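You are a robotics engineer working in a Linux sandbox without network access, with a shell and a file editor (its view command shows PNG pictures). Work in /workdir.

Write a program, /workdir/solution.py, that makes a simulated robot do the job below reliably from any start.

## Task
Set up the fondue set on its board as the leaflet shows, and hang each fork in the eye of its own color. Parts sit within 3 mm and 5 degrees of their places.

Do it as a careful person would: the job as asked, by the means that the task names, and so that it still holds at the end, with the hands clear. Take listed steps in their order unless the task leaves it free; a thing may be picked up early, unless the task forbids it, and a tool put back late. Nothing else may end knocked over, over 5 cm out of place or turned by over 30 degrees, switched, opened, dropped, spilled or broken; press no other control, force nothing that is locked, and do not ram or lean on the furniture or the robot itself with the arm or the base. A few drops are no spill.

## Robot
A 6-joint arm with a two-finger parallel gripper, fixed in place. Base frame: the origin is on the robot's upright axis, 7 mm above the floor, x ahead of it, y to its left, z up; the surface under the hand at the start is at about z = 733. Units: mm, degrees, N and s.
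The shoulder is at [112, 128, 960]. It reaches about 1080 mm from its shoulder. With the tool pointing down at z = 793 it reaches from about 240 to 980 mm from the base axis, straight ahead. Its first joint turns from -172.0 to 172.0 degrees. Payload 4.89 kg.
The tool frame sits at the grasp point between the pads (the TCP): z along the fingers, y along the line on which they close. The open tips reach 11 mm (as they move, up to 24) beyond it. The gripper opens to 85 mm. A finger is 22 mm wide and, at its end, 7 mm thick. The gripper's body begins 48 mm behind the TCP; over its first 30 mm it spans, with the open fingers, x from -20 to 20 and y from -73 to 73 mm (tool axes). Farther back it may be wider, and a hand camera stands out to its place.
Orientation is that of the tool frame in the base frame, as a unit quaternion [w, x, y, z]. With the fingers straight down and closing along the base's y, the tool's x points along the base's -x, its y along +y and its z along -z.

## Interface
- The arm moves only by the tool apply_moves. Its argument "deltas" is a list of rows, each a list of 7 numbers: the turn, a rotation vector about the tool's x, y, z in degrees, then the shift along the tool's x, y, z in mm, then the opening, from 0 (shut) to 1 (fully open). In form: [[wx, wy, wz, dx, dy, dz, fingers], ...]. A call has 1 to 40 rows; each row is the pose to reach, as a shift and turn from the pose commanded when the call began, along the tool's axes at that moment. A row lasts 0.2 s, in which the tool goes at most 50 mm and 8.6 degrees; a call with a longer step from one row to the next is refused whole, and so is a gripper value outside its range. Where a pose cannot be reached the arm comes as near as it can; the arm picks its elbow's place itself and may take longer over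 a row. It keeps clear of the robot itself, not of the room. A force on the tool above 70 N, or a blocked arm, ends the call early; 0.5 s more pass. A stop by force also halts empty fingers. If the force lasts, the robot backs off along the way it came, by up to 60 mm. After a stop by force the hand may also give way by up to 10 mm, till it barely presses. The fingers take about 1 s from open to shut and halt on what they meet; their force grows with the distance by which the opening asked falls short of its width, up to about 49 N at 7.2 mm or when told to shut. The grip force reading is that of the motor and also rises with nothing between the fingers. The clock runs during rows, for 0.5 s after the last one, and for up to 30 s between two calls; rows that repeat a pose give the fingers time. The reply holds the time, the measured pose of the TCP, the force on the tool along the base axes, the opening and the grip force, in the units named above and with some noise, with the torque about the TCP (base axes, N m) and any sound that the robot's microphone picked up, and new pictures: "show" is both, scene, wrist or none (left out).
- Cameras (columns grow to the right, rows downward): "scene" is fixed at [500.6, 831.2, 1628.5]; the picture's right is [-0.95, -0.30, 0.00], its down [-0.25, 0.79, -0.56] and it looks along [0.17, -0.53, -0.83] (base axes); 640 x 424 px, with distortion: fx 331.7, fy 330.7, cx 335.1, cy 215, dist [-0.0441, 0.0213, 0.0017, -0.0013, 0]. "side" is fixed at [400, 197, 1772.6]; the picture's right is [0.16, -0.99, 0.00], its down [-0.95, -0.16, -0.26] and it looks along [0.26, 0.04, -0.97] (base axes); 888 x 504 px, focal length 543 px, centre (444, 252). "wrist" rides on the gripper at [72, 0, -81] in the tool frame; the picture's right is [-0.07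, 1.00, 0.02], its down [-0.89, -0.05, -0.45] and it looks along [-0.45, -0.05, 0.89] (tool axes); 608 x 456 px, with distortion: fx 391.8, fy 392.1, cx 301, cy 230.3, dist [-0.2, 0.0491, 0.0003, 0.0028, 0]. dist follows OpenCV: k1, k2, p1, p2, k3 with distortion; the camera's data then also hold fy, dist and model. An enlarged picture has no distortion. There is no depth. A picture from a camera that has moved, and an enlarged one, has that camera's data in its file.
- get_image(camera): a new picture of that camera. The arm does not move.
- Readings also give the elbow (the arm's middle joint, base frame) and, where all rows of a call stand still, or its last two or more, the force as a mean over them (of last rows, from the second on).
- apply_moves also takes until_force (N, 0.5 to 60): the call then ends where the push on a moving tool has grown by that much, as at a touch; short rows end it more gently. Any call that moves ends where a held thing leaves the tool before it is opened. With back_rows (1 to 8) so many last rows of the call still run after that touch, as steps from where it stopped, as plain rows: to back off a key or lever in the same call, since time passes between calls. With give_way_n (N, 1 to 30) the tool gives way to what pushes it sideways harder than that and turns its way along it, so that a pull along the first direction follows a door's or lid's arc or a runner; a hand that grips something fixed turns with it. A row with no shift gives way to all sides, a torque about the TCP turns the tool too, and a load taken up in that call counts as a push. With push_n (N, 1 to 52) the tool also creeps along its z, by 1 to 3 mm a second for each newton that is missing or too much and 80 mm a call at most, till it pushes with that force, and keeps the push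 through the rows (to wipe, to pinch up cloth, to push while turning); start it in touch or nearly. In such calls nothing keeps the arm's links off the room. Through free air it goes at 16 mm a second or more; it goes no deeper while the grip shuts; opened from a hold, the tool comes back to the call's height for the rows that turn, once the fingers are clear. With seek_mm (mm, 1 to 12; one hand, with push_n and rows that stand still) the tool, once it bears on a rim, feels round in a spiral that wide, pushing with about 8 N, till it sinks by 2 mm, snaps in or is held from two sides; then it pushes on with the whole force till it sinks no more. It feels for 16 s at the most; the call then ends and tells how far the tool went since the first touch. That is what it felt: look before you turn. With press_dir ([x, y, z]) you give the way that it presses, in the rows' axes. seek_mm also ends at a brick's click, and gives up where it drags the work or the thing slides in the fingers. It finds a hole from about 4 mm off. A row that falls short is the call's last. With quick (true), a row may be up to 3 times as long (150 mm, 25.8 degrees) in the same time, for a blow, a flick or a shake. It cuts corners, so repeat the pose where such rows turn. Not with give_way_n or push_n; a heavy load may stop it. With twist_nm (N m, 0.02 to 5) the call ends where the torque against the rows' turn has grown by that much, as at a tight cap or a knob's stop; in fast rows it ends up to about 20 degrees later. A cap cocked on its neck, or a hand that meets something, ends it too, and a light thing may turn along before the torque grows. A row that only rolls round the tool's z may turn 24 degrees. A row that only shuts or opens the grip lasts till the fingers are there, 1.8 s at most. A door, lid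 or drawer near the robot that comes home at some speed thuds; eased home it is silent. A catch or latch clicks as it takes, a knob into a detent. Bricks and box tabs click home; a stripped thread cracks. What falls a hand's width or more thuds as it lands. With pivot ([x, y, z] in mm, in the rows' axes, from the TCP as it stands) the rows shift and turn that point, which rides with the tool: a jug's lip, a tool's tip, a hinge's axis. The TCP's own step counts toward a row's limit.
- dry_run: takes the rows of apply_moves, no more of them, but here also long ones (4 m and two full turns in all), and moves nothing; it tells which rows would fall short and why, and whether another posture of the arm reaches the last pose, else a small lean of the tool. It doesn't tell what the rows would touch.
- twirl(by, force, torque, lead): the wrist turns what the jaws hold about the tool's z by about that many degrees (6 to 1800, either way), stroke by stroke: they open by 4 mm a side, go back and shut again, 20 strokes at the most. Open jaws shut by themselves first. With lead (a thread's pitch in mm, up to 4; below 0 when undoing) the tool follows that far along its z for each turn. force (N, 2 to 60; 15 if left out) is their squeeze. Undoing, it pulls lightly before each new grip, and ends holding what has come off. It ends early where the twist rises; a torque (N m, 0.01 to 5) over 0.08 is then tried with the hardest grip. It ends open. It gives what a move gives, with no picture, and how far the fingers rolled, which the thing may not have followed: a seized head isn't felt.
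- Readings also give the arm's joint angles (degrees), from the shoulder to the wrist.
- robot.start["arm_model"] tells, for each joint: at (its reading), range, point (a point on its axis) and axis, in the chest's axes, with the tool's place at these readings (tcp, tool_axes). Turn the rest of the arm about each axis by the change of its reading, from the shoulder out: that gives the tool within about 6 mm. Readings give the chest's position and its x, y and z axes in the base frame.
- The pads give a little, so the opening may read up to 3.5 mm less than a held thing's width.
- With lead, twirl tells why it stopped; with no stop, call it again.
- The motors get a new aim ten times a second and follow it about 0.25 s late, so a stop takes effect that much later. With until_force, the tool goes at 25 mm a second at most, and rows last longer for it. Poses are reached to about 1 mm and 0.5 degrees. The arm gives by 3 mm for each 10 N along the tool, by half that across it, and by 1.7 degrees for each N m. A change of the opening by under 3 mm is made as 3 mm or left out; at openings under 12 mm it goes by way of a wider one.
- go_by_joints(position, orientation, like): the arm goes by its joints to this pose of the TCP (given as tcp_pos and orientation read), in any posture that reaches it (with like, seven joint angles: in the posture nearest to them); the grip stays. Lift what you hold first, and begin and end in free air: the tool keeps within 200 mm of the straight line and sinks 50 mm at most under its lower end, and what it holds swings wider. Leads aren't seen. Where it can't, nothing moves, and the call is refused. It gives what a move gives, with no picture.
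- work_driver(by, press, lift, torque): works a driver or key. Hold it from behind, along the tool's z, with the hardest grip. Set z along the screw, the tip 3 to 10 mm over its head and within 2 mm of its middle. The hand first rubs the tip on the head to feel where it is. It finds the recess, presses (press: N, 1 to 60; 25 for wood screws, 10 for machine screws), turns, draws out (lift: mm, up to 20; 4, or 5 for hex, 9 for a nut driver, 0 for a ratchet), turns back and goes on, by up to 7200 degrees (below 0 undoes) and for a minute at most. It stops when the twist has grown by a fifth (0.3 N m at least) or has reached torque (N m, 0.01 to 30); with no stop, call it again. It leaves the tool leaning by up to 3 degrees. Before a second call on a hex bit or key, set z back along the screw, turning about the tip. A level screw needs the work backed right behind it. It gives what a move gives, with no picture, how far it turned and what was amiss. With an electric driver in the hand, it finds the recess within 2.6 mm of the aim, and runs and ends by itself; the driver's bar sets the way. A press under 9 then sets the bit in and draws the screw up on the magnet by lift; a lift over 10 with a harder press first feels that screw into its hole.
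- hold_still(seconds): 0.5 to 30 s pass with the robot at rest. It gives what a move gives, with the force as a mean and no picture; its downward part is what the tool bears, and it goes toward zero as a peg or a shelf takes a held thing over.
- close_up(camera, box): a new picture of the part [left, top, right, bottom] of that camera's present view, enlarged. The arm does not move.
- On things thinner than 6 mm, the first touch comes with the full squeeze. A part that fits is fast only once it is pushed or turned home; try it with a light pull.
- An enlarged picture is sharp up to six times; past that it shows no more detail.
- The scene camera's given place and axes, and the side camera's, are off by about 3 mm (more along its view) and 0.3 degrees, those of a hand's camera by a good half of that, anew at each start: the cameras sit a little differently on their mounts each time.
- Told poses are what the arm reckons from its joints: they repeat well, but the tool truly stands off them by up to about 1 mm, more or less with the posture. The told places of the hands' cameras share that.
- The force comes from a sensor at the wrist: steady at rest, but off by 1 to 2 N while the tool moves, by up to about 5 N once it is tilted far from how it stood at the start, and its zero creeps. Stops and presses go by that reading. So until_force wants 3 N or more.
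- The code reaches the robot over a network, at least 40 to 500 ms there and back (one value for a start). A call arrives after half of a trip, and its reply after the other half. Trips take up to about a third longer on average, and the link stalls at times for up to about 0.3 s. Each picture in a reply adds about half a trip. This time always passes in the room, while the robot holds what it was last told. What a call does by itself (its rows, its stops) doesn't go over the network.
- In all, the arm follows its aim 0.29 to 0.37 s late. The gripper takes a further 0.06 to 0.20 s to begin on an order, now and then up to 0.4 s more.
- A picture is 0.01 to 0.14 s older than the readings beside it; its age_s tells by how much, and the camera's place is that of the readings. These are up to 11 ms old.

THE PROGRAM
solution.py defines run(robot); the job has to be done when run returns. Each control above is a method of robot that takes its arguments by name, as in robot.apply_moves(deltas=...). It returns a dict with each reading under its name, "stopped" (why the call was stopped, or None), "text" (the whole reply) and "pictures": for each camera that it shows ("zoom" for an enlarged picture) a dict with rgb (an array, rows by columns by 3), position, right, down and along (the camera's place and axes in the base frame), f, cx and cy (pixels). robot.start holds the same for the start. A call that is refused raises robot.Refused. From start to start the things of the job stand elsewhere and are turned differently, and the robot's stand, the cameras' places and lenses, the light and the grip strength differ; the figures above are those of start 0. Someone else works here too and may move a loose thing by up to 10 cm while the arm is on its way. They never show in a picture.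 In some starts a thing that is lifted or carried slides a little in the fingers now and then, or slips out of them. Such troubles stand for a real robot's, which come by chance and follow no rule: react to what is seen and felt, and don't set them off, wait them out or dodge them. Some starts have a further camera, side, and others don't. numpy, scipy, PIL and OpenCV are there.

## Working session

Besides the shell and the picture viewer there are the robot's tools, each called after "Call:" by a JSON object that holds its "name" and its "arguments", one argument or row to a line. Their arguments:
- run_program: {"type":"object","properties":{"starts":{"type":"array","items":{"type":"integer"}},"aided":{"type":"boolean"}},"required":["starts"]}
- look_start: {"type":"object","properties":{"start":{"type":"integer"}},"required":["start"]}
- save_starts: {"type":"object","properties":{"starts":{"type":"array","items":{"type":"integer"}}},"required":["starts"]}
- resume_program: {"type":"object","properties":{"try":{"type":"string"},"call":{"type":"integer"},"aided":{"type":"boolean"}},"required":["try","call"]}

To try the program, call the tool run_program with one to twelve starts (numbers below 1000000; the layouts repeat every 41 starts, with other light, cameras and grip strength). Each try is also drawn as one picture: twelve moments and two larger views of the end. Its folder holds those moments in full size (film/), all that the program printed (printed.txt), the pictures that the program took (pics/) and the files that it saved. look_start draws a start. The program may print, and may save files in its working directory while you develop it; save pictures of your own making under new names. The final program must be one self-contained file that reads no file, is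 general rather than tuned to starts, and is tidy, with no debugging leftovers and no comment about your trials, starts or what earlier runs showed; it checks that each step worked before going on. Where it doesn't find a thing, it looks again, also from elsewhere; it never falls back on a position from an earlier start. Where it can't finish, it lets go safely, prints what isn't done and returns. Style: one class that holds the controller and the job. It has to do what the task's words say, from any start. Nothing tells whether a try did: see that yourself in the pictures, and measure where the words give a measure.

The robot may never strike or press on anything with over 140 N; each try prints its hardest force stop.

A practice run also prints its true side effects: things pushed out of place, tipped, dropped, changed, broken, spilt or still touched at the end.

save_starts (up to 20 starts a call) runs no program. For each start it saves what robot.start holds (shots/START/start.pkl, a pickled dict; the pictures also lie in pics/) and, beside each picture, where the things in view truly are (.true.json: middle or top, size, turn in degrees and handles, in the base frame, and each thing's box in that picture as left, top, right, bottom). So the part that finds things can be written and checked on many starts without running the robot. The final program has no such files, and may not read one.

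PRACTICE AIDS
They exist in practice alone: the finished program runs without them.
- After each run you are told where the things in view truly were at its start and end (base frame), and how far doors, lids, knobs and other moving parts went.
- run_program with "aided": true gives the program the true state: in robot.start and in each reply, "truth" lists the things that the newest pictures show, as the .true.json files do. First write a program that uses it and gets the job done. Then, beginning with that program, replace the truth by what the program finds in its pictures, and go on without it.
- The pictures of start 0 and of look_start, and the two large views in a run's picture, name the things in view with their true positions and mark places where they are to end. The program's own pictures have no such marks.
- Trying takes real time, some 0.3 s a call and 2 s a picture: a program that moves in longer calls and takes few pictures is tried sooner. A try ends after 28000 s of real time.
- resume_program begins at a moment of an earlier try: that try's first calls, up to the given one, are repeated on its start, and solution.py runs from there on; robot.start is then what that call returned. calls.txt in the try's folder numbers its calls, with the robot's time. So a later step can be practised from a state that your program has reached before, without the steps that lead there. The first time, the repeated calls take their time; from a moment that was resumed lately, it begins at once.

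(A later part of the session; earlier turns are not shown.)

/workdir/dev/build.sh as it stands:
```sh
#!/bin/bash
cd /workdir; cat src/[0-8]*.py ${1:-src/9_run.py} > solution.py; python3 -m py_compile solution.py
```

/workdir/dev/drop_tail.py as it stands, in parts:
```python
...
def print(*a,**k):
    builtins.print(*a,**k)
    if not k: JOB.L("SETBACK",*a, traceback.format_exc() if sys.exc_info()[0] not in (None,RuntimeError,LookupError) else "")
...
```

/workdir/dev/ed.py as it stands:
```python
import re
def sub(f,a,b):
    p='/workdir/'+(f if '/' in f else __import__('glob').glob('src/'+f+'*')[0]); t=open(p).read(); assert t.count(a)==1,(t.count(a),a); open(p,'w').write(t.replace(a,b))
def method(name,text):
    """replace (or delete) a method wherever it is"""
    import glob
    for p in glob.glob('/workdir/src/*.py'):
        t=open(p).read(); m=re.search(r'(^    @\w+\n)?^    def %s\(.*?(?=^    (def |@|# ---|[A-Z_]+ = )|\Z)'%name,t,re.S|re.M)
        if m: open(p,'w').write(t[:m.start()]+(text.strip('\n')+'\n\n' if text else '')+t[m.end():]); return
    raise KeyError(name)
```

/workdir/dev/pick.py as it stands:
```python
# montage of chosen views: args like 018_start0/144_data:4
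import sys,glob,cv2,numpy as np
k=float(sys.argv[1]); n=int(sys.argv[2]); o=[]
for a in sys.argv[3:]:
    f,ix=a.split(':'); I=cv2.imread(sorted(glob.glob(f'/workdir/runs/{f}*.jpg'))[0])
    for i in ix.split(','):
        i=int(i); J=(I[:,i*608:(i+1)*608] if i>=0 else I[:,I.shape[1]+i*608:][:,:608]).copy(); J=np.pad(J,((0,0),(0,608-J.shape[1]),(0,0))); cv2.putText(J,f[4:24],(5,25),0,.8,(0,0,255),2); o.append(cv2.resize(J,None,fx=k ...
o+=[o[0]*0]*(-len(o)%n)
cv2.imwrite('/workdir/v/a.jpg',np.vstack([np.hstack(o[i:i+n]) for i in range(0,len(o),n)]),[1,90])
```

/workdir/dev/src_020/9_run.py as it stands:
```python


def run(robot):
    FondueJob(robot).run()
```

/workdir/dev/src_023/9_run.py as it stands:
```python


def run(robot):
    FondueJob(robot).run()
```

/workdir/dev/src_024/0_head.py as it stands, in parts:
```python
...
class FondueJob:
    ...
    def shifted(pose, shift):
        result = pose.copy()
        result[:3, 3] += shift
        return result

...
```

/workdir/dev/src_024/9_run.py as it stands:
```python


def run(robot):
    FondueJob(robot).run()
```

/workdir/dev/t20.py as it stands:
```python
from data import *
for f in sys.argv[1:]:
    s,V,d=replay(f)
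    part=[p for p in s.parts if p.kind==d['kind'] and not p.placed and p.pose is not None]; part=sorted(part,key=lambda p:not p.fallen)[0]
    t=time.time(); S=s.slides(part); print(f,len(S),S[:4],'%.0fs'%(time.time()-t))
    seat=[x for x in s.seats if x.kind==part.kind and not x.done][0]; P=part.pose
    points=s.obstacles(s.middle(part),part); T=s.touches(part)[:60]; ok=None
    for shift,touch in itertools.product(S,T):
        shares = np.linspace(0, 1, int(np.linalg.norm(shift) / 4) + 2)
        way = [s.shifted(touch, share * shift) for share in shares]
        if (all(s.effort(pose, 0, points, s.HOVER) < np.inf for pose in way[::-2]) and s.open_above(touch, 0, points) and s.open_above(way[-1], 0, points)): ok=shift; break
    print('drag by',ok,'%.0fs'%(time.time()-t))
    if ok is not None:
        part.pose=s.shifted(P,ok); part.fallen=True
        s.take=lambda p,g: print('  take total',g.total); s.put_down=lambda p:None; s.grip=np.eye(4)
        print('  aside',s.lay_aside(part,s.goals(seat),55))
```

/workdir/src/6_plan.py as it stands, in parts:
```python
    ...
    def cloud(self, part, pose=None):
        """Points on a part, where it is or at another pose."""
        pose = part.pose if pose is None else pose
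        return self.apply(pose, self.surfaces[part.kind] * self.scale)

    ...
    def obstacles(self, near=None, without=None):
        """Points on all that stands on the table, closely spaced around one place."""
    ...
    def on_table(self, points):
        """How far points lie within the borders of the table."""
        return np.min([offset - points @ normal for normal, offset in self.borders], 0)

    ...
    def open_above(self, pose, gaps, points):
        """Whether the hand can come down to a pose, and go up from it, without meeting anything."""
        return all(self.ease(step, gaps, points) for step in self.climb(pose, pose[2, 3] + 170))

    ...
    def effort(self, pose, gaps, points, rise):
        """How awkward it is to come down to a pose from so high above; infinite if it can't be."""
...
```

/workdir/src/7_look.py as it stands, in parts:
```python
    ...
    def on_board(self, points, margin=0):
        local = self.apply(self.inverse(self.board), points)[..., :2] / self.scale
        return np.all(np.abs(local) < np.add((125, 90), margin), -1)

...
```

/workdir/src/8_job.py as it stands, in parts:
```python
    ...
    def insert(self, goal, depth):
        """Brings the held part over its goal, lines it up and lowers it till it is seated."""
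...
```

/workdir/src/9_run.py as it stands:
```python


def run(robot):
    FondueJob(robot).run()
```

```bash
cd /workdir && export OMP_NUM_THREADS=1 OPENBLAS_NUM_THREADS=1 && grep "  drag " runs/*/log.txt | cut -c1-120; python3 - <<'EOF' > /tmp/cases
import glob,re
for l in sorted(glob.glob('/workdir/runs/02[4-8]*/log.txt')):
    for m in re.finditer(r'^#(\d+).*  drag True',open(l).read(),re.M):
        fs=[f for f in glob.glob(l[:-7]+'*_find_*.pkl') if int(f.split('/')[-1].split('_')[0])<=int(m[1])]
        print(max(fs,key=lambda f:int(f.split('/')[-1].split('_')[0]))[14:])
EOF
cd dev; timeout 560 xargs -P2 -n1 python3 t20.py < /tmp/cases
```

```text
runs/022_start11/log.txt:#39 t106 c34   drag True [  0. -85.   0.]
runs/022_start11/log.txt:#79 t215 c57   drag True [ 0. 25.  0.]
runs/022_start11/log.txt:#193 t492 c102   drag False [0. 0. 0.]
runs/022_start14/log.txt:#39 t102 c33   drag True [ 17.7 -17.7   0. ]
runs/022_start14/log.txt:#74 t201 c54   drag True [ -7.8 -29.    0. ]
runs/022_start14/log.txt:#213 t513 c83   drag False [0. 0. 0.]
runs/022_start14/log.txt:#249 t609 c94   drag True [  0. -50.   0.]
runs/022_start16/log.txt:#39 t112 c32   drag True [75.  0.  0.]
runs/022_start16/log.txt:#76 t224 c54   drag True [-23.3  86.9   0. ]
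runs/022_start16/log.txt:#225 t576 c82   drag False [0. 0. 0.]
runs/022_start16/log.txt:#262 t677 c87   drag True [-50.  -86.6   0. ]
runs/022_start16/log.txt:#308 t788 c112   drag False [0. 0. 0.]
runs/022_start16/log.txt:#405 t1066 c137   drag True [-73.6 -42.5   0. ]
runs/022_start16/log.txt:#526 t1418 c183   drag True [16.8 62.8  0. ]
runs/022_start20/log.txt:#39 t115 c30   drag True [-5.2 19.3  0. ]
runs/022_start20/log.txt:#81 t234 c49   drag True [35.  0.  0.]
runs/022_start20/log.txt:#156 t461 c81   drag True [-50.   86.6   0. ]
runs/022_start20/log.txt:#258 t720 c97   drag True [  7.5 -13.    0. ]
runs/022_start20/log.txt:#299 t831 c108   drag True [  0. -50.   0.]
runs/022_start20/log.txt:#342 t941 c116   drag True [-86.6 -50.    0. ]
runs/022_start20/log.txt:#491 t1364 c158   drag True [2.5 4.3 0. ]
runs/022_start20/log.txt:#598 t1698 c211   drag True [-55.   0.   0.]
runs/024_start38/log.txt:#182 t522 c126   drag True [ 34.6 -20.    0. ]
runs/025_start24/log.txt:#595 t1595 c467   drag True [-86.6 -50.    0. ]
runs/025_start28/log.txt:#178 t551 c150   drag True [   0. -100.    0.]
runs/025_start28/log.txt:#202 t658 c195   drag True [-82.3 -47.5   0. ]
runs/025_start31/log.txt:#375 t1206 c345   drag True [13.  -7.5  0. ]
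runs/025_start31/log.txt:#419 t1390 c429   drag True [ 30.3 -17.5   0. ]
runs/025_start31/log.txt:#759 t2397 c610   drag True [45.  0.  0.]
runs/025_start31/log.txt:#777 t2474 c637   drag True [45.  0.  0.]
runs/025_start31/log.txt:#795 t2553 c666   drag True [40.  0.  0.]
runs/025_start31/log.txt:#813 t2633 c695   drag True [40.  0.  0.]
runs/025_start31/log.txt:#831 t2713 c725   drag True [35.  0.  0.]
runs/025_start31/log.txt:#849 t2788 c751   drag True [30.  0.  0.]
runs/025_start31/log.txt:#867 t2865 c778   drag True [30.  0.  0.]
runs/025_start31/log.txt:#885 t2939 c802   drag True [30.  0.  0.]
runs/025_start31/log.txt:#1293 t4172 c932   drag True [12.9 48.3  0. ]
runs/025_start31/log.txt:#1317 t4252 c952   drag True [12.9 48.3  0. ]
runs/025_start32/log.txt:#195 t584 c123   drag True [-12.9  48.3   0. ]
runs/025_start32/log.txt:#268 t877 c223   drag True [-15.  26.   0.]
runs/025_start7/log.txt:#444 t1287 c255   drag True [  0. 100.   0.]
runs/025_start8/log.txt:#236 t764 c198   drag True [ 0. 20.  0.]
runs/025_start8/log.txt:#248 t832 c290   drag True [-67.6  18.1   0. ]
runs/025_start9/log.txt:#423 t1291 c311   drag True [-73.6 -42.5   0. ]
runs/028_start3/log.txt:#263 t710 c179   drag False [0. 0. 0.]
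runs/028_start3/log.txt:#269 t754 c226   drag False [0. 0. 0.]
runs/028_start8/log.txt:#224 t614 c116   drag False [0. 0. 0.]
runs/028_start8/log.txt:#254 t738 c167   drag True [-51.   64.5  -2.2]
025_start24/589_find_green_fork.pkl 20 [array([-89.27, -32.49,   0.  ]), array([-75.18, -27.36,   0.  ]), array([-49.79, -41.78,   0.  ]), array([-72.77, -61.06,   0.  ])] 11s
drag by [-89.27 -32.49   0.  ] 23s
  take total 51.37539430511198
  aside True
024_start38/176_find_leg.pkl 19 [array([ 26.81, -22.5 ,   0.  ]), array([ 32.89, -11.97,   0.  ]), array([ 15.32, -12.86,   0.  ]), array([18.79, -6.84,  0.  ])] 14s
drag by [ 26.81 -22.5    0.  ] 25s
  take total 58.50103414728661
  aside True
025_start28/172_find_leg.pkl 77 [array([ 13.89, -78.78,   0.  ]), array([-13.89, -78.78,   0.  ]), array([-47.5 , -82.27,   0.  ]), array([-16.5 , -93.56,   0.  ])] 43s
drag by [ 13.89 -78.78   0.  ] 55s
  take total 24.680951958589038
  aside True
025_start31/369_find_leg.pkl 39 [array([ 47.5 , -82.27,   0.  ]), array([ 40.  , -69.28,   0.  ]), array([ 46.98, -17.1 ,   0.  ]), array([ 32.5 , -56.29,   0.  ])] 30s
drag by [ 47.5  -82.27   0.  ] 44s
  aside False
025_start28/196_find_leg.pkl 126 [array([ 0.87, -4.92,  0.  ]), array([-0.87, -4.92,  0.  ]), array([ 4.7 , -1.71,  0.  ]), array([ 2.5 , -4.33,  0.  ])] 85s
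drag by [ 0.87 -4.92  0.  ] 96s
  take total 24.5248793740995
  aside True
025_start31/413_find_leg.pkl 40 [array([ 40.  , -69.28,   0.  ]), array([  3.47, -19.7 ,   0.  ]), array([ 32.5 , -56.29,   0.  ]), array([ 15.32, -12.86,   0.  ])] 34s
drag by [ 40.   -69.28   0.  ] 48s
  aside False
025_start31/753_find_green_fork.pkl 28 [array([10.  , 17.32,  0.  ]), array([17.5 , 30.31,  0.  ]), array([15.32, 12.86,  0.  ]), array([5., 0., 0.])] 19s
drag by [10.   17.32  0.  ] 29s
  take total 69.49188673091683
  aside True
025_start31/771_find_green_fork.pkl 57 [array([-17.5 ,  30.31,   0.  ]), array([ 8.68, 49.24,  0.  ]), array([-6.08, 34.47,  0.  ]), array([16.5 , 93.56,  0.  ])] 25s
drag by [-17.5   30.31   0.  ] 35s
  take total 56.5968614596537
  aside True
025_start31/789_find_green_fork.pkl 63 [array([-6.08, 34.47,  0.  ]), array([11.29, 64.01,  0.  ]), array([-17.5 ,  30.31,   0.  ]), array([13.89, 78.78,  0.  ])] 26s
drag by [-6.08 34.47  0.  ] 35s
  take total 65.59557391253122
  aside True
025_start31/807_find_green_fork.pkl 40 [array([11.29, 64.01,  0.  ]), array([-6.08, 34.47,  0.  ]), array([ 8.68, 49.24,  0.  ]), array([47.5 , 82.27,  0.  ])] 21s
drag by [11.29 64.01  0.  ] 33s
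  take total 66.80629715824013
  aside True
025_start31/825_find_green_fork.pkl 49 [array([11.29, 64.01,  0.  ]), array([-6.08, 34.47,  0.  ]), array([ 8.68, 49.24,  0.  ]), array([47.5 , 82.27,  0.  ])] 25s
drag by [11.29 64.01  0.  ] 35s
  take total 63.55667436837658
  aside True
025_start31/843_find_green_fork.pkl 48 [array([ 8.68, 49.24,  0.  ]), array([47.5 , 82.27,  0.  ]), array([ 6.08, 34.47,  0.  ]), array([40.  , 69.28,  0.  ])] 22s
drag by [ 8.68 49.24  0.  ] 33s
  take total 61.155656774249245
  aside True
025_start31/861_find_green_fork.pkl 44 [array([ 8.68, 49.24,  0.  ]), array([32.5 , 56.29,  0.  ]), array([40.  , 69.28,  0.  ]), array([47.5 , 82.27,  0.  ])] 23s
drag by [ 8.68 49.24  0.  ] 34s
  take total 63.061582791809926
  aside True
025_start31/1287_find_red_fork.pkl 52 [array([5., 0., 0.]), array([4.7 , 1.71, 0.  ]), array([3.83, 3.21, 0.  ]), array([2.5 , 4.33, 0.  ])] 26s
drag by [5. 0. 0.] 31s
  aside False
025_start31/879_find_green_fork.pkl 38 [array([47.5 , 82.27,  0.  ]), array([ 6.08, 34.47,  0.  ]), array([40.  , 69.28,  0.  ]), array([-3.47, 19.7 ,  0.  ])] 18s
drag by [47.5  82.27  0.  ] 30s
  take total 72.40680071480823
  aside True
025_start31/1311_find_red_fork.pkl 49 [array([5., 0., 0.]), array([4.7 , 1.71, 0.  ]), array([3.83, 3.21, 0.  ]), array([2.5 , 4.33, 0.  ])] 28s
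drag by [5. 0. 0.] 33s
  aside False
025_start32/189_find_leg.pkl 23 [array([-6.08, 34.47,  0.  ]), array([-8.68, 49.24,  0.  ]), array([-2.5 ,  4.33,  0.  ]), array([-10.  ,  17.32,   0.  ])] 16s
drag by [-6.08 34.47  0.  ] 27s
  take total 45.416771640403496
  aside True
025_start7/438_find_red_fork.pkl 5 [array([16.5 , 93.56,  0.  ]), array([ 8.68, 49.24,  0.  ]), array([18.79,  6.84,  0.  ]), array([11.29, 64.01,  0.  ])] 4s
drag by [16.5  93.56  0.  ] 8s
  take total 199.26049632764585
  aside True
025_start32/262_find_leg.pkl 27 [array([-15.32,  12.86,   0.  ]), array([-3.83,  3.21,  0.  ]), array([-5.,  0.,  0.]), array([-4.7 , -1.71,  0.  ])] 18s
drag by [-15.32  12.86   0.  ] 30s
  take total 42.53563050209014
  aside True
025_start8/230_find_leg.pkl 31 [array([25. , 43.3,  0. ]), array([ 3.83, -3.21,  0.  ]), array([18.79, -6.84,  0.  ]), array([47.5 , 82.27,  0.  ])] 9s
drag by [25.  43.3  0. ] 23s
  aside False
025_start8/242_find_leg.pkl 18 [array([18.79, -6.84,  0.  ]), array([-3.83, -3.21,  0.  ]), array([5., 0., 0.]), array([-5.,  0.,  0.])] 4s
drag by [18.79 -6.84  0.  ] 20s
  take total 64.43969827865924
  aside True
025_start9/417_find_leg.pkl 37 [array([-50.,   0.,   0.]), array([-46.98, -17.1 ,   0.  ]), array([-65.,   0.,   0.]), array([-49.79, -41.78,   0.  ])] 24s
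drag by [-50.   0.   0.] 29s
  take total 26.89671522883981
  aside True
028_start8/230_find_leg.pkl 50 [array([-61.28,  51.42,   0.  ]), array([-47.5 ,  82.27,   0.  ]), array([-72.77,  61.06,   0.  ]), array([-40.  ,  69.28,   0.  ])] 24s
drag by [-61.28  51.42   0.  ] 32s
  take total 16.653787605538554
  aside True
```

```bash
cd /workdir && export OMP_NUM_THREADS=1 OPENBLAS_NUM_THREADS=1 && python3 - <<'EOF'
import sys; sys.path.insert(0,'dev')
from ed import *
method('slides','''
    def slides(self, part):
        """Level shifts after which there are ways to grip a part, the most helpful first."""
        own, middle = self.cloud(part), self.middle(part)
        points, tree = self.obstacles(middle, part), cKDTree(own)
        raised = points[points[:, 2] > own[:, 2].min() + 3]
        grips = self.grips(part, part.pose)

        def contacts(shift):
            return np.sum(tree.query(raised - shift, distance_upper_bound=3)[0] < 3)

        def ways(shift):
            picks = [(self.shifted(grip.pick, shift), grip.gap, points)
                     for grip in self.random.choice(grips[:len(grips) // 2], 300)]
            return sum(self.effort(*pick, 0) < np.inf and self.open_above(*pick) for pick in picks)

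        merits, at_first = [], contacts(0)
        for direction in self.direction(np.arange(0, 360, 20)):
            for length in range(5, 91, 5):
                shift = length * direction
                if (contacts(shift) > at_first + 2
                        or self.on_table(middle + shift) < min(self.on_table(middle), 60)
                        or self.on_board(middle, -10) and not self.on_board(middle + shift, -10)):
                    break
                if length in (10, 20, 35, 55, 90):
                    merits.append((ways(shift) / (100 + length), shift))
        return [shift for merit, shift in sorted(merits, key=lambda item: -item[0]) if merit]
''')
EOF
dev/build.sh dev/off_tail.py; cd dev; (grep -v "start31/[78][0-9][0-9]_" /tmp/cases; echo 028_start3/263_find_leg.pkl) | timeout 570 xargs -P2 -n1 python3 t20.py | cut -c1-150
```

```text
025_start24/589_find_green_fork.pkl 16 [array([-84.57, -30.78,   0.  ]), array([-68.94, -57.85,   0.  ]), array([-51.68, -18.81,   0.  ]), array([-32.
drag by [-84.57 -30.78   0.  ] 44s
  take total 51.44744817500212
  aside True
024_start38/176_find_leg.pkl 18 [array([ 26.81, -22.5 ,   0.  ]), array([ 32.89, -11.97,   0.  ]), array([ 15.32, -12.86,   0.  ]), array([35.,  0.,  
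drag by [ 26.81 -22.5    0.  ] 64s
  take total 58.50103414728661
  aside True
025_start28/172_find_leg.pkl 47 [array([-45.  , -77.94,   0.  ]), array([ 15.63, -88.63,   0.  ]), array([-15.63, -88.63,   0.  ]), array([ 45.  , -77
drag by [-45.   -77.94   0.  ] 86s
  take total 18.311782987247483
  aside True
025_start31/369_find_leg.pkl 17 [array([ 45.  , -77.94,   0.  ]), array([ 51.68, -18.81,   0.  ]), array([ 27.5 , -47.63,   0.  ]), array([ 42.13, -35
drag by [ 45.   -77.94   0.  ] 50s
  aside False
025_start31/413_find_leg.pkl 22 [array([ 10.  , -17.32,   0.  ]), array([ -3.47, -19.7 ,   0.  ]), array([ 15.63, -88.63,   0.  ]), array([  3.47, -19
drag by [ 10.   -17.32   0.  ] 54s
  take total 77.56574258011803
  aside True
025_start31/1287_find_red_fork.pkl 41 [array([10.,  0.,  0.]), array([9.4 , 3.42, 0.  ]), array([7.66, 6.43, 0.  ]), array([5.  , 8.66, 0.  ])] 104s
drag by [10.  0.  0.] 108s
  aside False
025_start28/196_find_leg.pkl 90 [array([ 9.4 , -3.42,  0.  ]), array([ 5.  , -8.66,  0.  ]), array([18.79, -6.84,  0.  ]), array([10.,  0.,  0.])] 350
drag by [ 9.4  -3.42  0.  ] 362s
  take total 20.658586180307296
  aside True
025_start32/189_find_leg.pkl 21 [array([-10.  ,  17.32,   0.  ]), array([-5.  ,  8.66,  0.  ]), array([-6.08, 34.47,  0.  ]), array([-3.47, 19.7 ,  0.
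drag by [-10.    17.32   0.  ] 35s
  take total 50.00737998952151
  aside True
025_start31/1311_find_red_fork.pkl 42 [array([10.,  0.,  0.]), array([9.4 , 3.42, 0.  ]), array([7.66, 6.43, 0.  ]), array([5.  , 8.66, 0.  ])] 128s
drag by [10.  0.  0.] 133s
  aside False
025_start7/438_find_red_fork.pkl 6 [array([ 9.55, 54.16,  0.  ]), array([18.79,  6.84,  0.  ]), array([15.63, 88.63,  0.  ]), array([ 15.32, -12.86,  
drag by [ 9.55 54.16  0.  ] 8s
  take total 164.65644269758454
  aside True
```

```bash
cd /workdir && export OMP_NUM_THREADS=1 OPENBLAS_NUM_THREADS=1 && python3 - <<'EOF'
import sys; sys.path.insert(0,'dev')
from ed import *
method('slides','''
    def slides(self, part):
        """Level shifts that bring a part further into the open, the most helpful first."""
        own, middle = self.cloud(part), self.middle(part)
        points, tree = self.obstacles(middle, part), cKDTree(own)
        raised, grips = points[points[:, 2] > own[:, 2].min() + 3], self.grips(part, part.pose)

        def contacts(shift):
            return np.sum(tree.query(raised - shift, distance_upper_bound=3)[0] < 3)

        def openness(shift):
            spot = middle + shift
            room = np.linalg.norm((raised - spot)[:, :2], axis=1) - 0.4 * (raised - spot)[:, 2]
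            stretch = max(np.hypot(*(spot - self.arm.base)[:2]) - 850, 0)
            return min(room.min(), self.on_table(spot), 80) - stretch / 2

        def gain(shift):
            handy = any(self.effort(self.shifted(grip.pick, shift), grip.gap, points, 0) < np.inf
                        for grip in self.random.choice(grips[:len(grips) // 2], 300))
            return openness(shift) - openness(0) + 15 * handy

        gains, at_first = [], contacts(0)
        for direction in self.direction(np.arange(0, 360, 15)):
            for length in range(5, 101, 5):
                shift = length * direction
                if (contacts(shift) > at_first + 2
                        or self.on_board(middle, -10) and not self.on_board(middle + shift, -10)):
                    break
                if length in (10, 20, 35, 50, 75, 100):
                    gains.append((gain(shift) - length / 10, shift))
        return [shift for merit, shift in sorted(gains, key=lambda item: -item[0]) if merit > 0]
''')
EOF
dev/build.sh dev/off_tail.py; cd dev; (echo 028_start3/263_find_leg.pkl; grep -v "start31/[78][0-9][0-9]_" /tmp/cases) | timeout 570 xargs -P2 -n1 python3 t20.py | cut -c1-110
```

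```text
024_start38/176_find_leg.pkl 23 [array([35.,  0.,  0.]), array([33.81, -9.06,  0.  ]), array([33.81,  9.06,  0
drag by [35.  0.  0.] 12s
  take total 61.87784260396147
  aside True
028_start3/263_find_leg.pkl 6 [array([ 8.66, -5.  ,  0.  ]), array([ -0., -10.,   0.]), array([ 2.59, -9.66,  
drag by [ 8.66 -5.    0.  ] 41s
  take total 125.11713988598953
  aside True
025_start24/589_find_green_fork.pkl 49 [array([-86.6, -50. ,   0. ]), array([-64.95, -37.5 ,   0.  ]), array([
drag by [-86.6 -50.    0. ] 22s
  take total 51.25228291006962
  aside True
025_start28/196_find_leg.pkl 83 [array([-8.66, -5.  ,  0.  ]), array([-7.07, -7.07,  0.  ]), array([-5.  , -8.
drag by [-8.66 -5.    0.  ] 17s
  take total 27.391553212319554
  aside True
025_start28/172_find_leg.pkl 82 [array([  -0., -100.,    0.]), array([ 25.88, -96.59,   0.  ]), array([-25.88,
drag by [  -0. -100.    0.] 45s
  take total 24.52410384282005
  aside True
025_start31/369_find_leg.pkl 27 [array([ 17.32, -10.  ,   0.  ]), array([ 7.07, -7.07,  0.  ]), array([ 43.3, 
drag by [ 17.32 -10.     0.  ] 36s
  take total 118.5968515442985
  aside True
025_start31/1287_find_red_fork.pkl 52 [array([12.94, 48.3 ,  0.  ]), array([25. , 43.3,  0. ]), array([ 9.06, 
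drag by [12.94 48.3   0.  ] 5s
  aside False
025_start31/413_find_leg.pkl 34 [array([ 30.31, -17.5 ,   0.  ]), array([ 17.32, -10.  ,   0.  ]), array([ 43.
drag by [ 30.31 -17.5    0.  ] 39s
  take total 71.16249685036878
  aside True
025_start31/1311_find_red_fork.pkl 30 [array([-7.07,  7.07,  0.  ]), array([-8.66,  5.  ,  0.  ]), array([-5. 
drag by [-7.07  7.07  0.  ] 5s
  aside False
025_start32/189_find_leg.pkl 30 [array([-12.94,  48.3 ,   0.  ]), array([-9.06, 33.81,  0.  ]), array([ 0., 35
drag by [-12.94  48.3    0.  ] 17s
  take total 43.47636531390441
  aside True
025_start32/262_find_leg.pkl 23 [array([-14.14,  14.14,   0.  ]), array([-10.,   0.,   0.]), array([-9.66, -2.
drag by [-14.14  14.14   0.  ] 20s
  take total 42.647331103443875
  aside True
025_start7/438_find_red_fork.pkl 48 [array([ 17.5 , -30.31,   0.  ]), array([25.88, 96.59,  0.  ]), array([19.
drag by [19.41 72.44  0.  ] 11s
  aside False
025_start8/230_find_leg.pkl 39 [array([ 0., 20.,  0.]), array([-5.18, 19.32,  0.  ]), array([-24.75,  24.75,  
drag by [ 0. 20.  0.] 21s
  take total 92.00034070922611
  aside True
025_start8/242_find_leg.pkl 16 [array([-9.66,  2.59,  0.  ]), array([-72.44,  19.41,   0.  ]), array([-10.,   
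drag by [-9.66  2.59  0.  ] 19s
  take total 82.31279296636927
  aside True
028_start8/230_find_leg.pkl 47 [array([-70.71,  70.71,   0.  ]), array([-50. ,  86.6,   0. ]), array([-53.03, 
drag by [-70.71  70.71   0.  ] 11s
  take total 13.456053792287214
  aside True
025_start9/417_find_leg.pkl 79 [array([-86.6, -50. ,   0. ]), array([-64.95, -37.5 ,   0.  ]), array([-96.59, 
drag by [-86.6 -50.    0. ] 33s
  take total 27.586795896798293
  aside True
```

```bash
cd /workdir && awk 'length>100{print FILENAME": "FNR}' src/*.py; rm -rf dev/src_029; cp -r src dev/src_029; dev/build.sh dev/drop_tail.py
```

```text
(no output)
```

Call:
{"name": "run_program", "arguments": {
  "starts": [3,26,8,13,17,36],
  "aided": true
}}

```text
start 3: the program ran to its end; ended at 2058 s after 770 calls; force stops 0; side effects: none; picture: runs/029_start3/film.png
truly, at the start (base frame, mm): fondue board middle [871.0, 322.0, 791.0], turned -110.0 degrees; burner cup middle [693.0, 523.0, 749.0], turned -4.0 degrees; burner cover middle [651.0, 300.0, 743.0], turned -117.0 degrees; stand leg middle [939.0, -9.0, 778.0], turned 79.0 degrees; stand leg middle [977.0, -17.0, 778.0], turned 79.0 degrees; stand leg middle [1015.0, -25.0, 778.0], turned 79.0 degrees; stand ring middle [869.0, 79.0, 743.0], turned -29.0 degrees; fondue pot middle [738.0, 651.0, 765.0], turned -92.0 degrees; pot lid middle [885.0, 549.0, 754.0], turned 7.0 degrees; green fondue fork middle [726.0, 173.0, 756.0], turned -84.0 degrees; red fondue fork middle [733.0, 123.0, 756.0], turned -97.0 degrees; blue fondue fork middle [728.0, 77.0, 756.0], turned -97.0 degrees; yellow fondue fork middle [722.0, 31.0, 756.0], turned -97.0 degrees; fork rest middle [712.0, 103.0, 745.0], turned -97.0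 degrees
truly, at the end (base frame, mm): fondue board middle [871.0, 322.0, 791.0], turned -110.0 degrees; burner cup middle [884.0, 358.0, 764.0], turned 21.0 degrees; burner cover middle [884.0, 358.0, 779.0], turned -116.0 degrees; stand leg middle [931.0, 341.0, 789.0], turned 160.0 degrees; stand leg middle [875.0, 408.0, 789.0], turned 100.0 degrees; stand leg middle [846.0, 325.0, 789.0], turned -140.0 degrees; stand ring middle [884.0, 358.0, 828.0], turned 16.0 degrees; fondue pot middle [883.0, 389.0, 859.0], turned -87.0 degrees; pot lid middle [883.0, 358.0, 900.0], turned 22.0 degrees; green fondue fork middle [855.0, 227.0, 831.0], turned 70.0 degrees; red fondue fork middle [789.0, 250.0, 831.0], turned 71.0 degrees; blue fondue fork middle [887.0, 215.0, 831.0], turned -110.0 degrees; yellow fondue fork middle [822.0, 239.0, 831.0], turned 70.0 degrees
cup: it has slipped out of the fingers
cup: it has slipped out of the fingers
leg: it has slipped out of the fingers
leg: it has slipped out of the fingers
pot: it has slipped out of the fingers
lid: it has slipped out of the fingers
blue fork: it has slipped out of the fingers
green fork: it has slipped out of the fingers
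red fork: it has slipped out of the fingers
The fondue set is set up.

start 26: the program ran to its end; ended at 1304 s after 585 calls; force stops 0; side effects: none; picture: runs/029_start26/film.png
truly, at the start (base frame, mm): fondue board middle [827.0, 209.0, 788.0], turned 14.0 degrees; burner cup middle [640.0, 322.0, 746.0], turned 84.0 degrees; burner cover middle [930.0, 371.0, 742.0], turned 105.0 degrees; stand leg middle [852.0, -72.0, 776.0], turned 67.0 degrees; stand leg middle [886.0, -87.0, 776.0], turned 67.0 degrees; stand leg middle [921.0, -102.0, 776.0], turned 67.0 degrees; stand ring middle [850.0, 56.0, 741.0], turned 85.0 degrees; fondue pot middle [894.0, 500.0, 763.0], turned -6.0 degrees; pot lid middle [715.0, 537.0, 752.0], turned 29.0 degrees; green fondue fork middle [707.0, -44.0, 753.0], turned -87.0 degrees; red fondue fork middle [705.0, 3.0, 753.0], turned -103.0 degrees; blue fondue fork middle [703.0, 51.0, 753.0], turned -94.0 degrees; yellow fondue fork middle [711.0, -83.0, 753.0], turned -96.0 degrees; fork rest middle [688.0, -21.0, 742.0], turned -87.0 degrees
truly, at the end (base frame, mm): fondue board middle [827.0, 209.0, 788.0], turned 14.0 degrees; burner cup middle [791.0, 200.0, 762.0], turned 54.0 degrees; burner cover middle [791.0, 200.0, 776.0], turned 75.0 degrees; stand leg middle [756.0, 166.0, 786.0], turned 44.0 degrees; stand leg middle [837.0, 186.0, 786.0], turned 164.0 degrees; stand leg middle [779.0, 247.0, 786.0], turned 104.0 degrees; stand ring middle [791.0, 200.0, 824.0], turned 100.0 degrees; fondue pot middle [766.0, 183.0, 854.0], turned 34.0 degrees; pot lid middle [790.0, 200.0, 894.0], turned -1.0 degrees; green fondue fork middle [912.0, 248.0, 826.0], turned -166.0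 degrees; red fondue fork middle [928.0, 182.0, 826.0], turned 14.0 degrees; blue fondue fork middle [904.0, 280.0, 826.0], turned 15.0 degrees; yellow fondue fork middle [920.0, 215.0, 826.0], turned -166.0 degrees
blue fork: it has slipped out of the fingers
red fork: it has slipped out of the fingers
The fondue set is set up.

start 8: the program ran to its end; ended at 2284 s after 756 calls; force stops 0; side effects: none; picture: runs/029_start8/film.png
truly, at the start (base frame, mm): fondue board middle [692.0, 67.0, 793.0], turned -68.0 degrees; burner cup middle [531.0, 12.0, 751.0], turned -127.0 degrees; burner cover middle [665.0, 248.0, 746.0], turned 111.0 degrees; stand leg middle [664.0, -230.0, 780.0], turned 65.0 degrees; stand leg middle [698.0, -245.0, 780.0], turned 67.0 degrees; stand leg middle [732.0, -261.0, 780.0], turned 65.0 degrees; stand ring middle [710.0, -125.0, 746.0], turned -96.0 degrees; fondue pot middle [818.0, 433.0, 768.0], turned -154.0 degrees; pot lid middle [628.0, 431.0, 757.0], turned -159.0 degrees; green fondue fork middle [560.0, -101.0, 759.0], turned -100.0 degrees; red fondue fork middle [542.0, -194.0, 759.0], turned -93.0 degrees; blue fondue fork middle [548.0, -159.0, 759.0], turned -104.0 degrees; yellow fondue fork middle [534.0, -240.0, 759.0], turned -100.0 degrees; fork rest middle [527.0, -167.0, 748.0], turned -100.0 degrees; leg rack middle [698.0, -245.0, 749.0], turned -25.0 degrees
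truly, at the end (base frame, mm): fondue board middle [692.0, 67.0, 793.0], turned -68.0 degrees; burner cup middle [678.0, 101.0, 766.0], turned -115.0 degrees; burner cover middle [678.0, 101.0, 781.0], turned 111.0 degrees; stand leg middle [724.0, 119.0, 791.0], turned 21.0 degrees; stand leg middle [640.0, 131.0, 791.0], turned 141.0 degrees; stand leg middle [671.0, 53.0, 791.0], turned -98.0 degrees; stand ring middle [678.0, 101.0, 828.0], turned -37.0 degrees; fondue pot middle [659.0, 124.0, 858.0], turned -49.0 degrees; pot lid middle [678.0, 101.0, 898.0], turned 171.0 degrees; green fondue fork middle [741.0, -12.0, 831.0], turned 112.0 degrees; red fondue fork middle [679.0, -37.0, 831.0], turned -67.0 degrees; blue fondue fork middle [772.0, 0.0, 831.0], turned 112.0 degrees; yellow fondue fork middle [710.0, -25.0, 831.0], turned 112.0 degrees; fork rest middle [527.0, -167.0, 748.0], turned -100.0 degrees
cup: it has slipped out of the fingers
leg: it has slipped out of the fingers
leg: the fingers did not close on it
ring: it has slipped out of the fingers
red fork: it has slipped out of the fingers
red fork: it has slipped out of the fingers
The fondue set is set up.

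start 13: the program ran to its end; ended at 1084 s after 481 calls; force stops 0; side effects: fondue fork red was dropped, not set down; picture: runs/029_start13/film.png
truly, at the start (base frame, mm): fondue board middle [831.0, 347.0, 787.0], turned 162.0 degrees; burner cup middle [637.0, 214.0, 744.0], turned -141.0 degrees; burner cover middle [627.0, 340.0, 739.0], turned 176.0 degrees; stand leg middle [925.0, 52.0, 775.0], turned 58.0 degrees; stand leg middle [957.0, 30.0, 775.0], turned 56.0 degrees; stand leg middle [989.0, 9.0, 775.0], turned 56.0 degrees; stand ring middle [881.0, 145.0, 739.0], turned 142.0 degrees; fondue pot middle [900.0, 522.0, 761.0], turned 0.0 degrees; pot lid middle [695.0, 576.0, 750.0], turned 171.0 degrees; green fondue fork middle [703.0, 125.0, 752.0], turned -85.0 degrees; red fondue fork middle [707.0, 78.0, 752.0], turned -75.0 degrees; blue fondue fork middle [711.0, 32.0, 752.0], turned -85.0 degrees; yellow fondue fork middle [714.0, -15.0, 752.0], turned -85.0 degrees
truly, at the end (base frame, mm): fondue board middle [831.0, 347.0, 787.0], turned 162.0 degrees; burner cup middle [868.0, 335.0, 760.0], turned -64.0 degrees; burner cover middle [868.0, 335.0, 775.0], turned 126.0 degrees; stand leg middle [852.0, 287.0, 785.0], turned 72.0 degrees; stand leg middle [918.0, 346.0, 785.0], turned 13.0 degrees; stand leg middle [834.0, 372.0, 785.0], turned 132.0 degrees; stand ring middle [868.0, 335.0, 824.0], turned 83.0 degrees; fondue pot middle [900.0, 335.0, 856.0], turned -178.0 degrees; pot lid middle [868.0, 334.0, 897.0], turned 156.0 degrees; green fondue fork middle [703.0, 125.0, 752.0], turned -85.0 degrees; red fondue fork middle [792.0, 368.0, 753.0], turned 155.0 degrees; blue fondue fork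 middle [711.0, 32.0, 752.0], turned -85.0 degrees; yellow fondue fork middle [714.0, -15.0, 752.0], turned -85.0 degrees
cover: it has slipped out of the fingers
leg: it has slipped out of the fingers
ring: it has slipped out of the fingers
red fork: it has slipped out of the fingers
Giving up: there is no way to grip the red fork
Not done: red fork, yellow fork, green fork, blue fork

start 17: the program ran to its end; ended at 1079 s after 438 calls; force stops 0; side effects: fondue fork yellow was dropped, not set down; picture: runs/029_start17/film.png
truly, at the start (base frame, mm): fondue board middle [913.0, 244.0, 807.0], turned 158.0 degrees; burner cup middle [779.0, 112.0, 764.0], turned 54.0 degrees; burner cover middle [732.0, 361.0, 759.0], turned 61.0 degrees; stand leg middle [832.0, -174.0, 794.0], turned 52.0 degrees; stand leg middle [864.0, -198.0, 794.0], turned 52.0 degrees; stand leg middle [895.0, -222.0, 794.0], turned 51.0 degrees; stand ring middle [939.0, -30.0, 758.0], turned 157.0 degrees; fondue pot middle [989.0, 461.0, 781.0], turned 178.0 degrees; pot lid middle [818.0, 486.0, 769.0], turned 164.0 degrees; green fondue fork middle [724.0, -105.0, 771.0], turned -102.0 degrees; red fondue fork middle [773.0, -36.0, 771.0], turned -114.0 degrees; blue fondue fork middle [756.0, -76.0, 771.0], turned -114.0 degrees; yellow fondue fork middle [772.0, -8.0, 771.0], turned -118.0 degrees
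truly, at the end (base frame, mm): fondue board middle [913.0, 244.0, 807.0], turned 158.0 degrees; burner cup middle [948.0, 229.0, 779.0], turned 115.0 degrees; burner cover middle [949.0, 229.0, 795.0], turned 45.0 degrees; stand leg middle [929.0, 182.0, 805.0], turned 68.0 degrees; stand leg middle [1000.0, 236.0, 805.0], turned -172.0 degrees; stand leg middle [919.0, 270.0, 805.0], turned 128.0 degrees; stand ring middle [949.0, 229.0, 844.0], turned 112.0 degrees; fondue pot middle [980.0, 228.0, 876.0], turned 178.0 degrees; pot lid middle [949.0, 230.0, 918.0], turned 149.0 degrees; green fondue fork middle [724.0, -105.0, 771.0], turned -102.0 degrees; red fondue fork middle [843.0, 330.0, 847.0], turned 158.0 degrees; blue fondue fork middle [755.0, -76.0, 771.0], turned -114.0 degrees; yellow fondue fork middle [856.0, 276.0, 772.0], turned -91.0 degrees
leg: it has slipped out of the fingers
pot: it has slipped out of the fingers
yellow fork: it has slipped out of the fingers
Giving up: there is no way to grip the yellow fork
Not done: yellow fork, green fork, blue fork

start 36: the program ran to its end; ended at 1077 s after 486 calls; force stops 0; side effects: none; picture: runs/029_start36/film.png
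truly, at the start (base frame, mm): fondue board middle [720.0, 202.0, 797.0], turned -74.0 degrees; burner cup middle [535.0, 258.0, 755.0], turned 164.0 degrees; burner cover middle [541.0, 129.0, 750.0], turned 76.0 degrees; stand leg middle [730.0, -171.0, 785.0], turned 98.0 degrees; stand leg middle [768.0, -166.0, 785.0], turned 98.0 degrees; stand leg middle [805.0, -161.0, 785.0], turned 98.0 degrees; stand ring middle [804.0, -28.0, 750.0], turned -86.0 degrees; fondue pot middle [615.0, 508.0, 772.0], turned -172.0 degrees; pot lid middle [784.0, 481.0, 761.0], turned 90.0 degrees; green fondue fork middle [621.0, -53.0, 764.0], turned -103.0 degrees; red fondue fork middle [609.0, -115.0, 764.0], turned -96.0 degrees; blue fondue fork middle [640.0, 15.0, 764.0], turned -103.0 degrees; yellow fondue fork middle [631.0, -26.0, 764.0], turned -103.0 degrees; fork rest middle [607.0, -42.0, 752.0], turned -103.0 degrees; leg rack middle [768.0, -166.0, 752.0], turned 8.0 degrees
truly, at the end (base frame, mm): fondue board middle [720.0, 202.0, 797.0], turned -74.0 degrees; burner cup middle [710.0, 239.0, 770.0], turned 164.0 degrees; burner cover middle [710.0, 239.0, 785.0], turned 93.0 degrees; stand leg middle [757.0, 253.0, 795.0], turned 16.0 degrees; stand leg middle [674.0, 273.0, 795.0], turned 136.0 degrees; stand leg middle [698.0, 191.0, 795.0], turned 76.0 degrees; stand ring middle [710.0, 238.0, 833.0], turned -56.0 degrees; fondue pot middle [692.0, 262.0, 864.0], turned -53.0 degrees; pot lid middle [710.0, 239.0, 904.0], turned 94.0 degrees; green fondue fork middle [762.0, 118.0, 836.0], turned 106.0 degrees; red fondue fork middle [697.0, 99.0, 836.0], turned 106.0 degrees; blue fondue fork middle [795.0, 128.0, 836.0], turned 106.0 degrees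; yellow fondue fork middle [730.0, 109.0, 836.0], turned 106.0 degrees; fork rest middle [607.0, -42.0, 752.0], turned -103.0 degrees
cover: the fingers did not close on it
cover: it has slipped out of the fingers
leg: it has slipped out of the fingers
The fondue set is set up.
```

```bash
cd /workdir && tail -14 runs/029_start13/log.txt | cut -c1-160; ls runs/029_start13/*find*.jpg | tail -2; ls runs/029_start17/*find*.jpg | tail -2; grep -n "cover" runs/029_start36/log.txt | head -12 | cut -c1-200; grep -n "did not close" -B4 runs/029_start36/log.txt | cut -c1-200; python3 dev/pick.py 0.8 3 029_start13/480_find:0,1,2 029_start17/437_find:0,1,2
```

```text
#468 t990 c137   plan red fork None
#474 t1007 c140 FIND red fork err[ 1.9 -0.2 -0.5] tilt 90.1/90 yaw 175/155
#474 t1007 c140   plan red fork None
#474 t1007 c140   lay aside
#474 t1007 c143   plan red fork None
#474 t1007 c277   drag False [0. 0. 0.]
#480 t1049 c281 FIND red fork err[ 1.8 -0.5  0.9] tilt 91.0/90 yaw 157/155
#480 t1049 c281   plan red fork None
#480 t1049 c281   lay aside
#480 t1049 c284   plan red fork None
#480 t1049 c389   drag False [0. 0. 0.]
#480 t1049 c389 SETBACK Giving up: there is no way to grip the red fork 
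#481 t1084 c389 SETBACK Not done: red fork, yellow fork, green fork, blue fork 
#481 t1084 c389 end
runs/029_start13/474_find_red_fork.jpg
runs/029_start13/480_find_red_fork.jpg
runs/029_start17/431_find_yellow_fork.jpg
runs/029_start17/437_find_yellow_fork.jpg
11:#63 t133 c33 FIND cover err[ 1.5 -0.2  0.5] tilt 0.0/0 yaw 0/76
12:#63 t133 c39   plan cover cost 3/23 tilt 5 gap 65
14:#71 t156 c39 SETBACK cover: the fingers did not close on it 
17:#96 t211 c47 FIND cover err[ 1.2 -0.4  0.5] tilt 0.0/0 yaw 0/71
18:#96 t211 c51   plan cover cost 6/24 tilt 10 gap 65
20:#105 t238 c51 DROP cover 4 15 from [607.2 134.8 849.4]
21:#105 t238 c51 SETBACK cover: it has slipped out of the fingers 
23:#122 t277 c56 FIND cover err[1.8 0.2 0.5] tilt 0.0/0 yaw 0/75
25:#132 t301 c59 FIND cover err[1.8 0.2 0.5] tilt 0.0/0 yaw 0/75
26:#132 t301 c64   plan cover cost 9/29 tilt 10 gap 59
31:#155 t353 c65   examine cover True True [77, 84] off [0.  0.5 0.2] err[ 0.6 -0.1  0.7] tilt 0.1/0 yaw 15/93
39:#182 t418 c70   examine cover True True [53, 63] off [-0.4  0.2  0.2] err[0.3 0.3 0.7] tilt 0.0/0 yaw 15/93
10-#59 t125 c33   examine cup True True [71, 77] off [-0.1  0.2  0.1] err[ 0.3 -0.1  0.8] tilt 0.1/0 yaw 0/164
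11-#63 t133 c33 FIND cover err[ 1.5 -0.2  0.5] tilt 0.0/0 yaw 0/76
12-#63 t133 c39   plan cover cost 3/23 tilt 5 gap 65
13-#71 t156 c39   take [97.7] err[-82.4  31.7   0.5] tilt 0.0/0 yaw 0/71 gap 0.0/51.1 [-0.1  0.7 -0.1]
14:#71 t156 c39 SETBACK cover: the fingers did not close on it 
```

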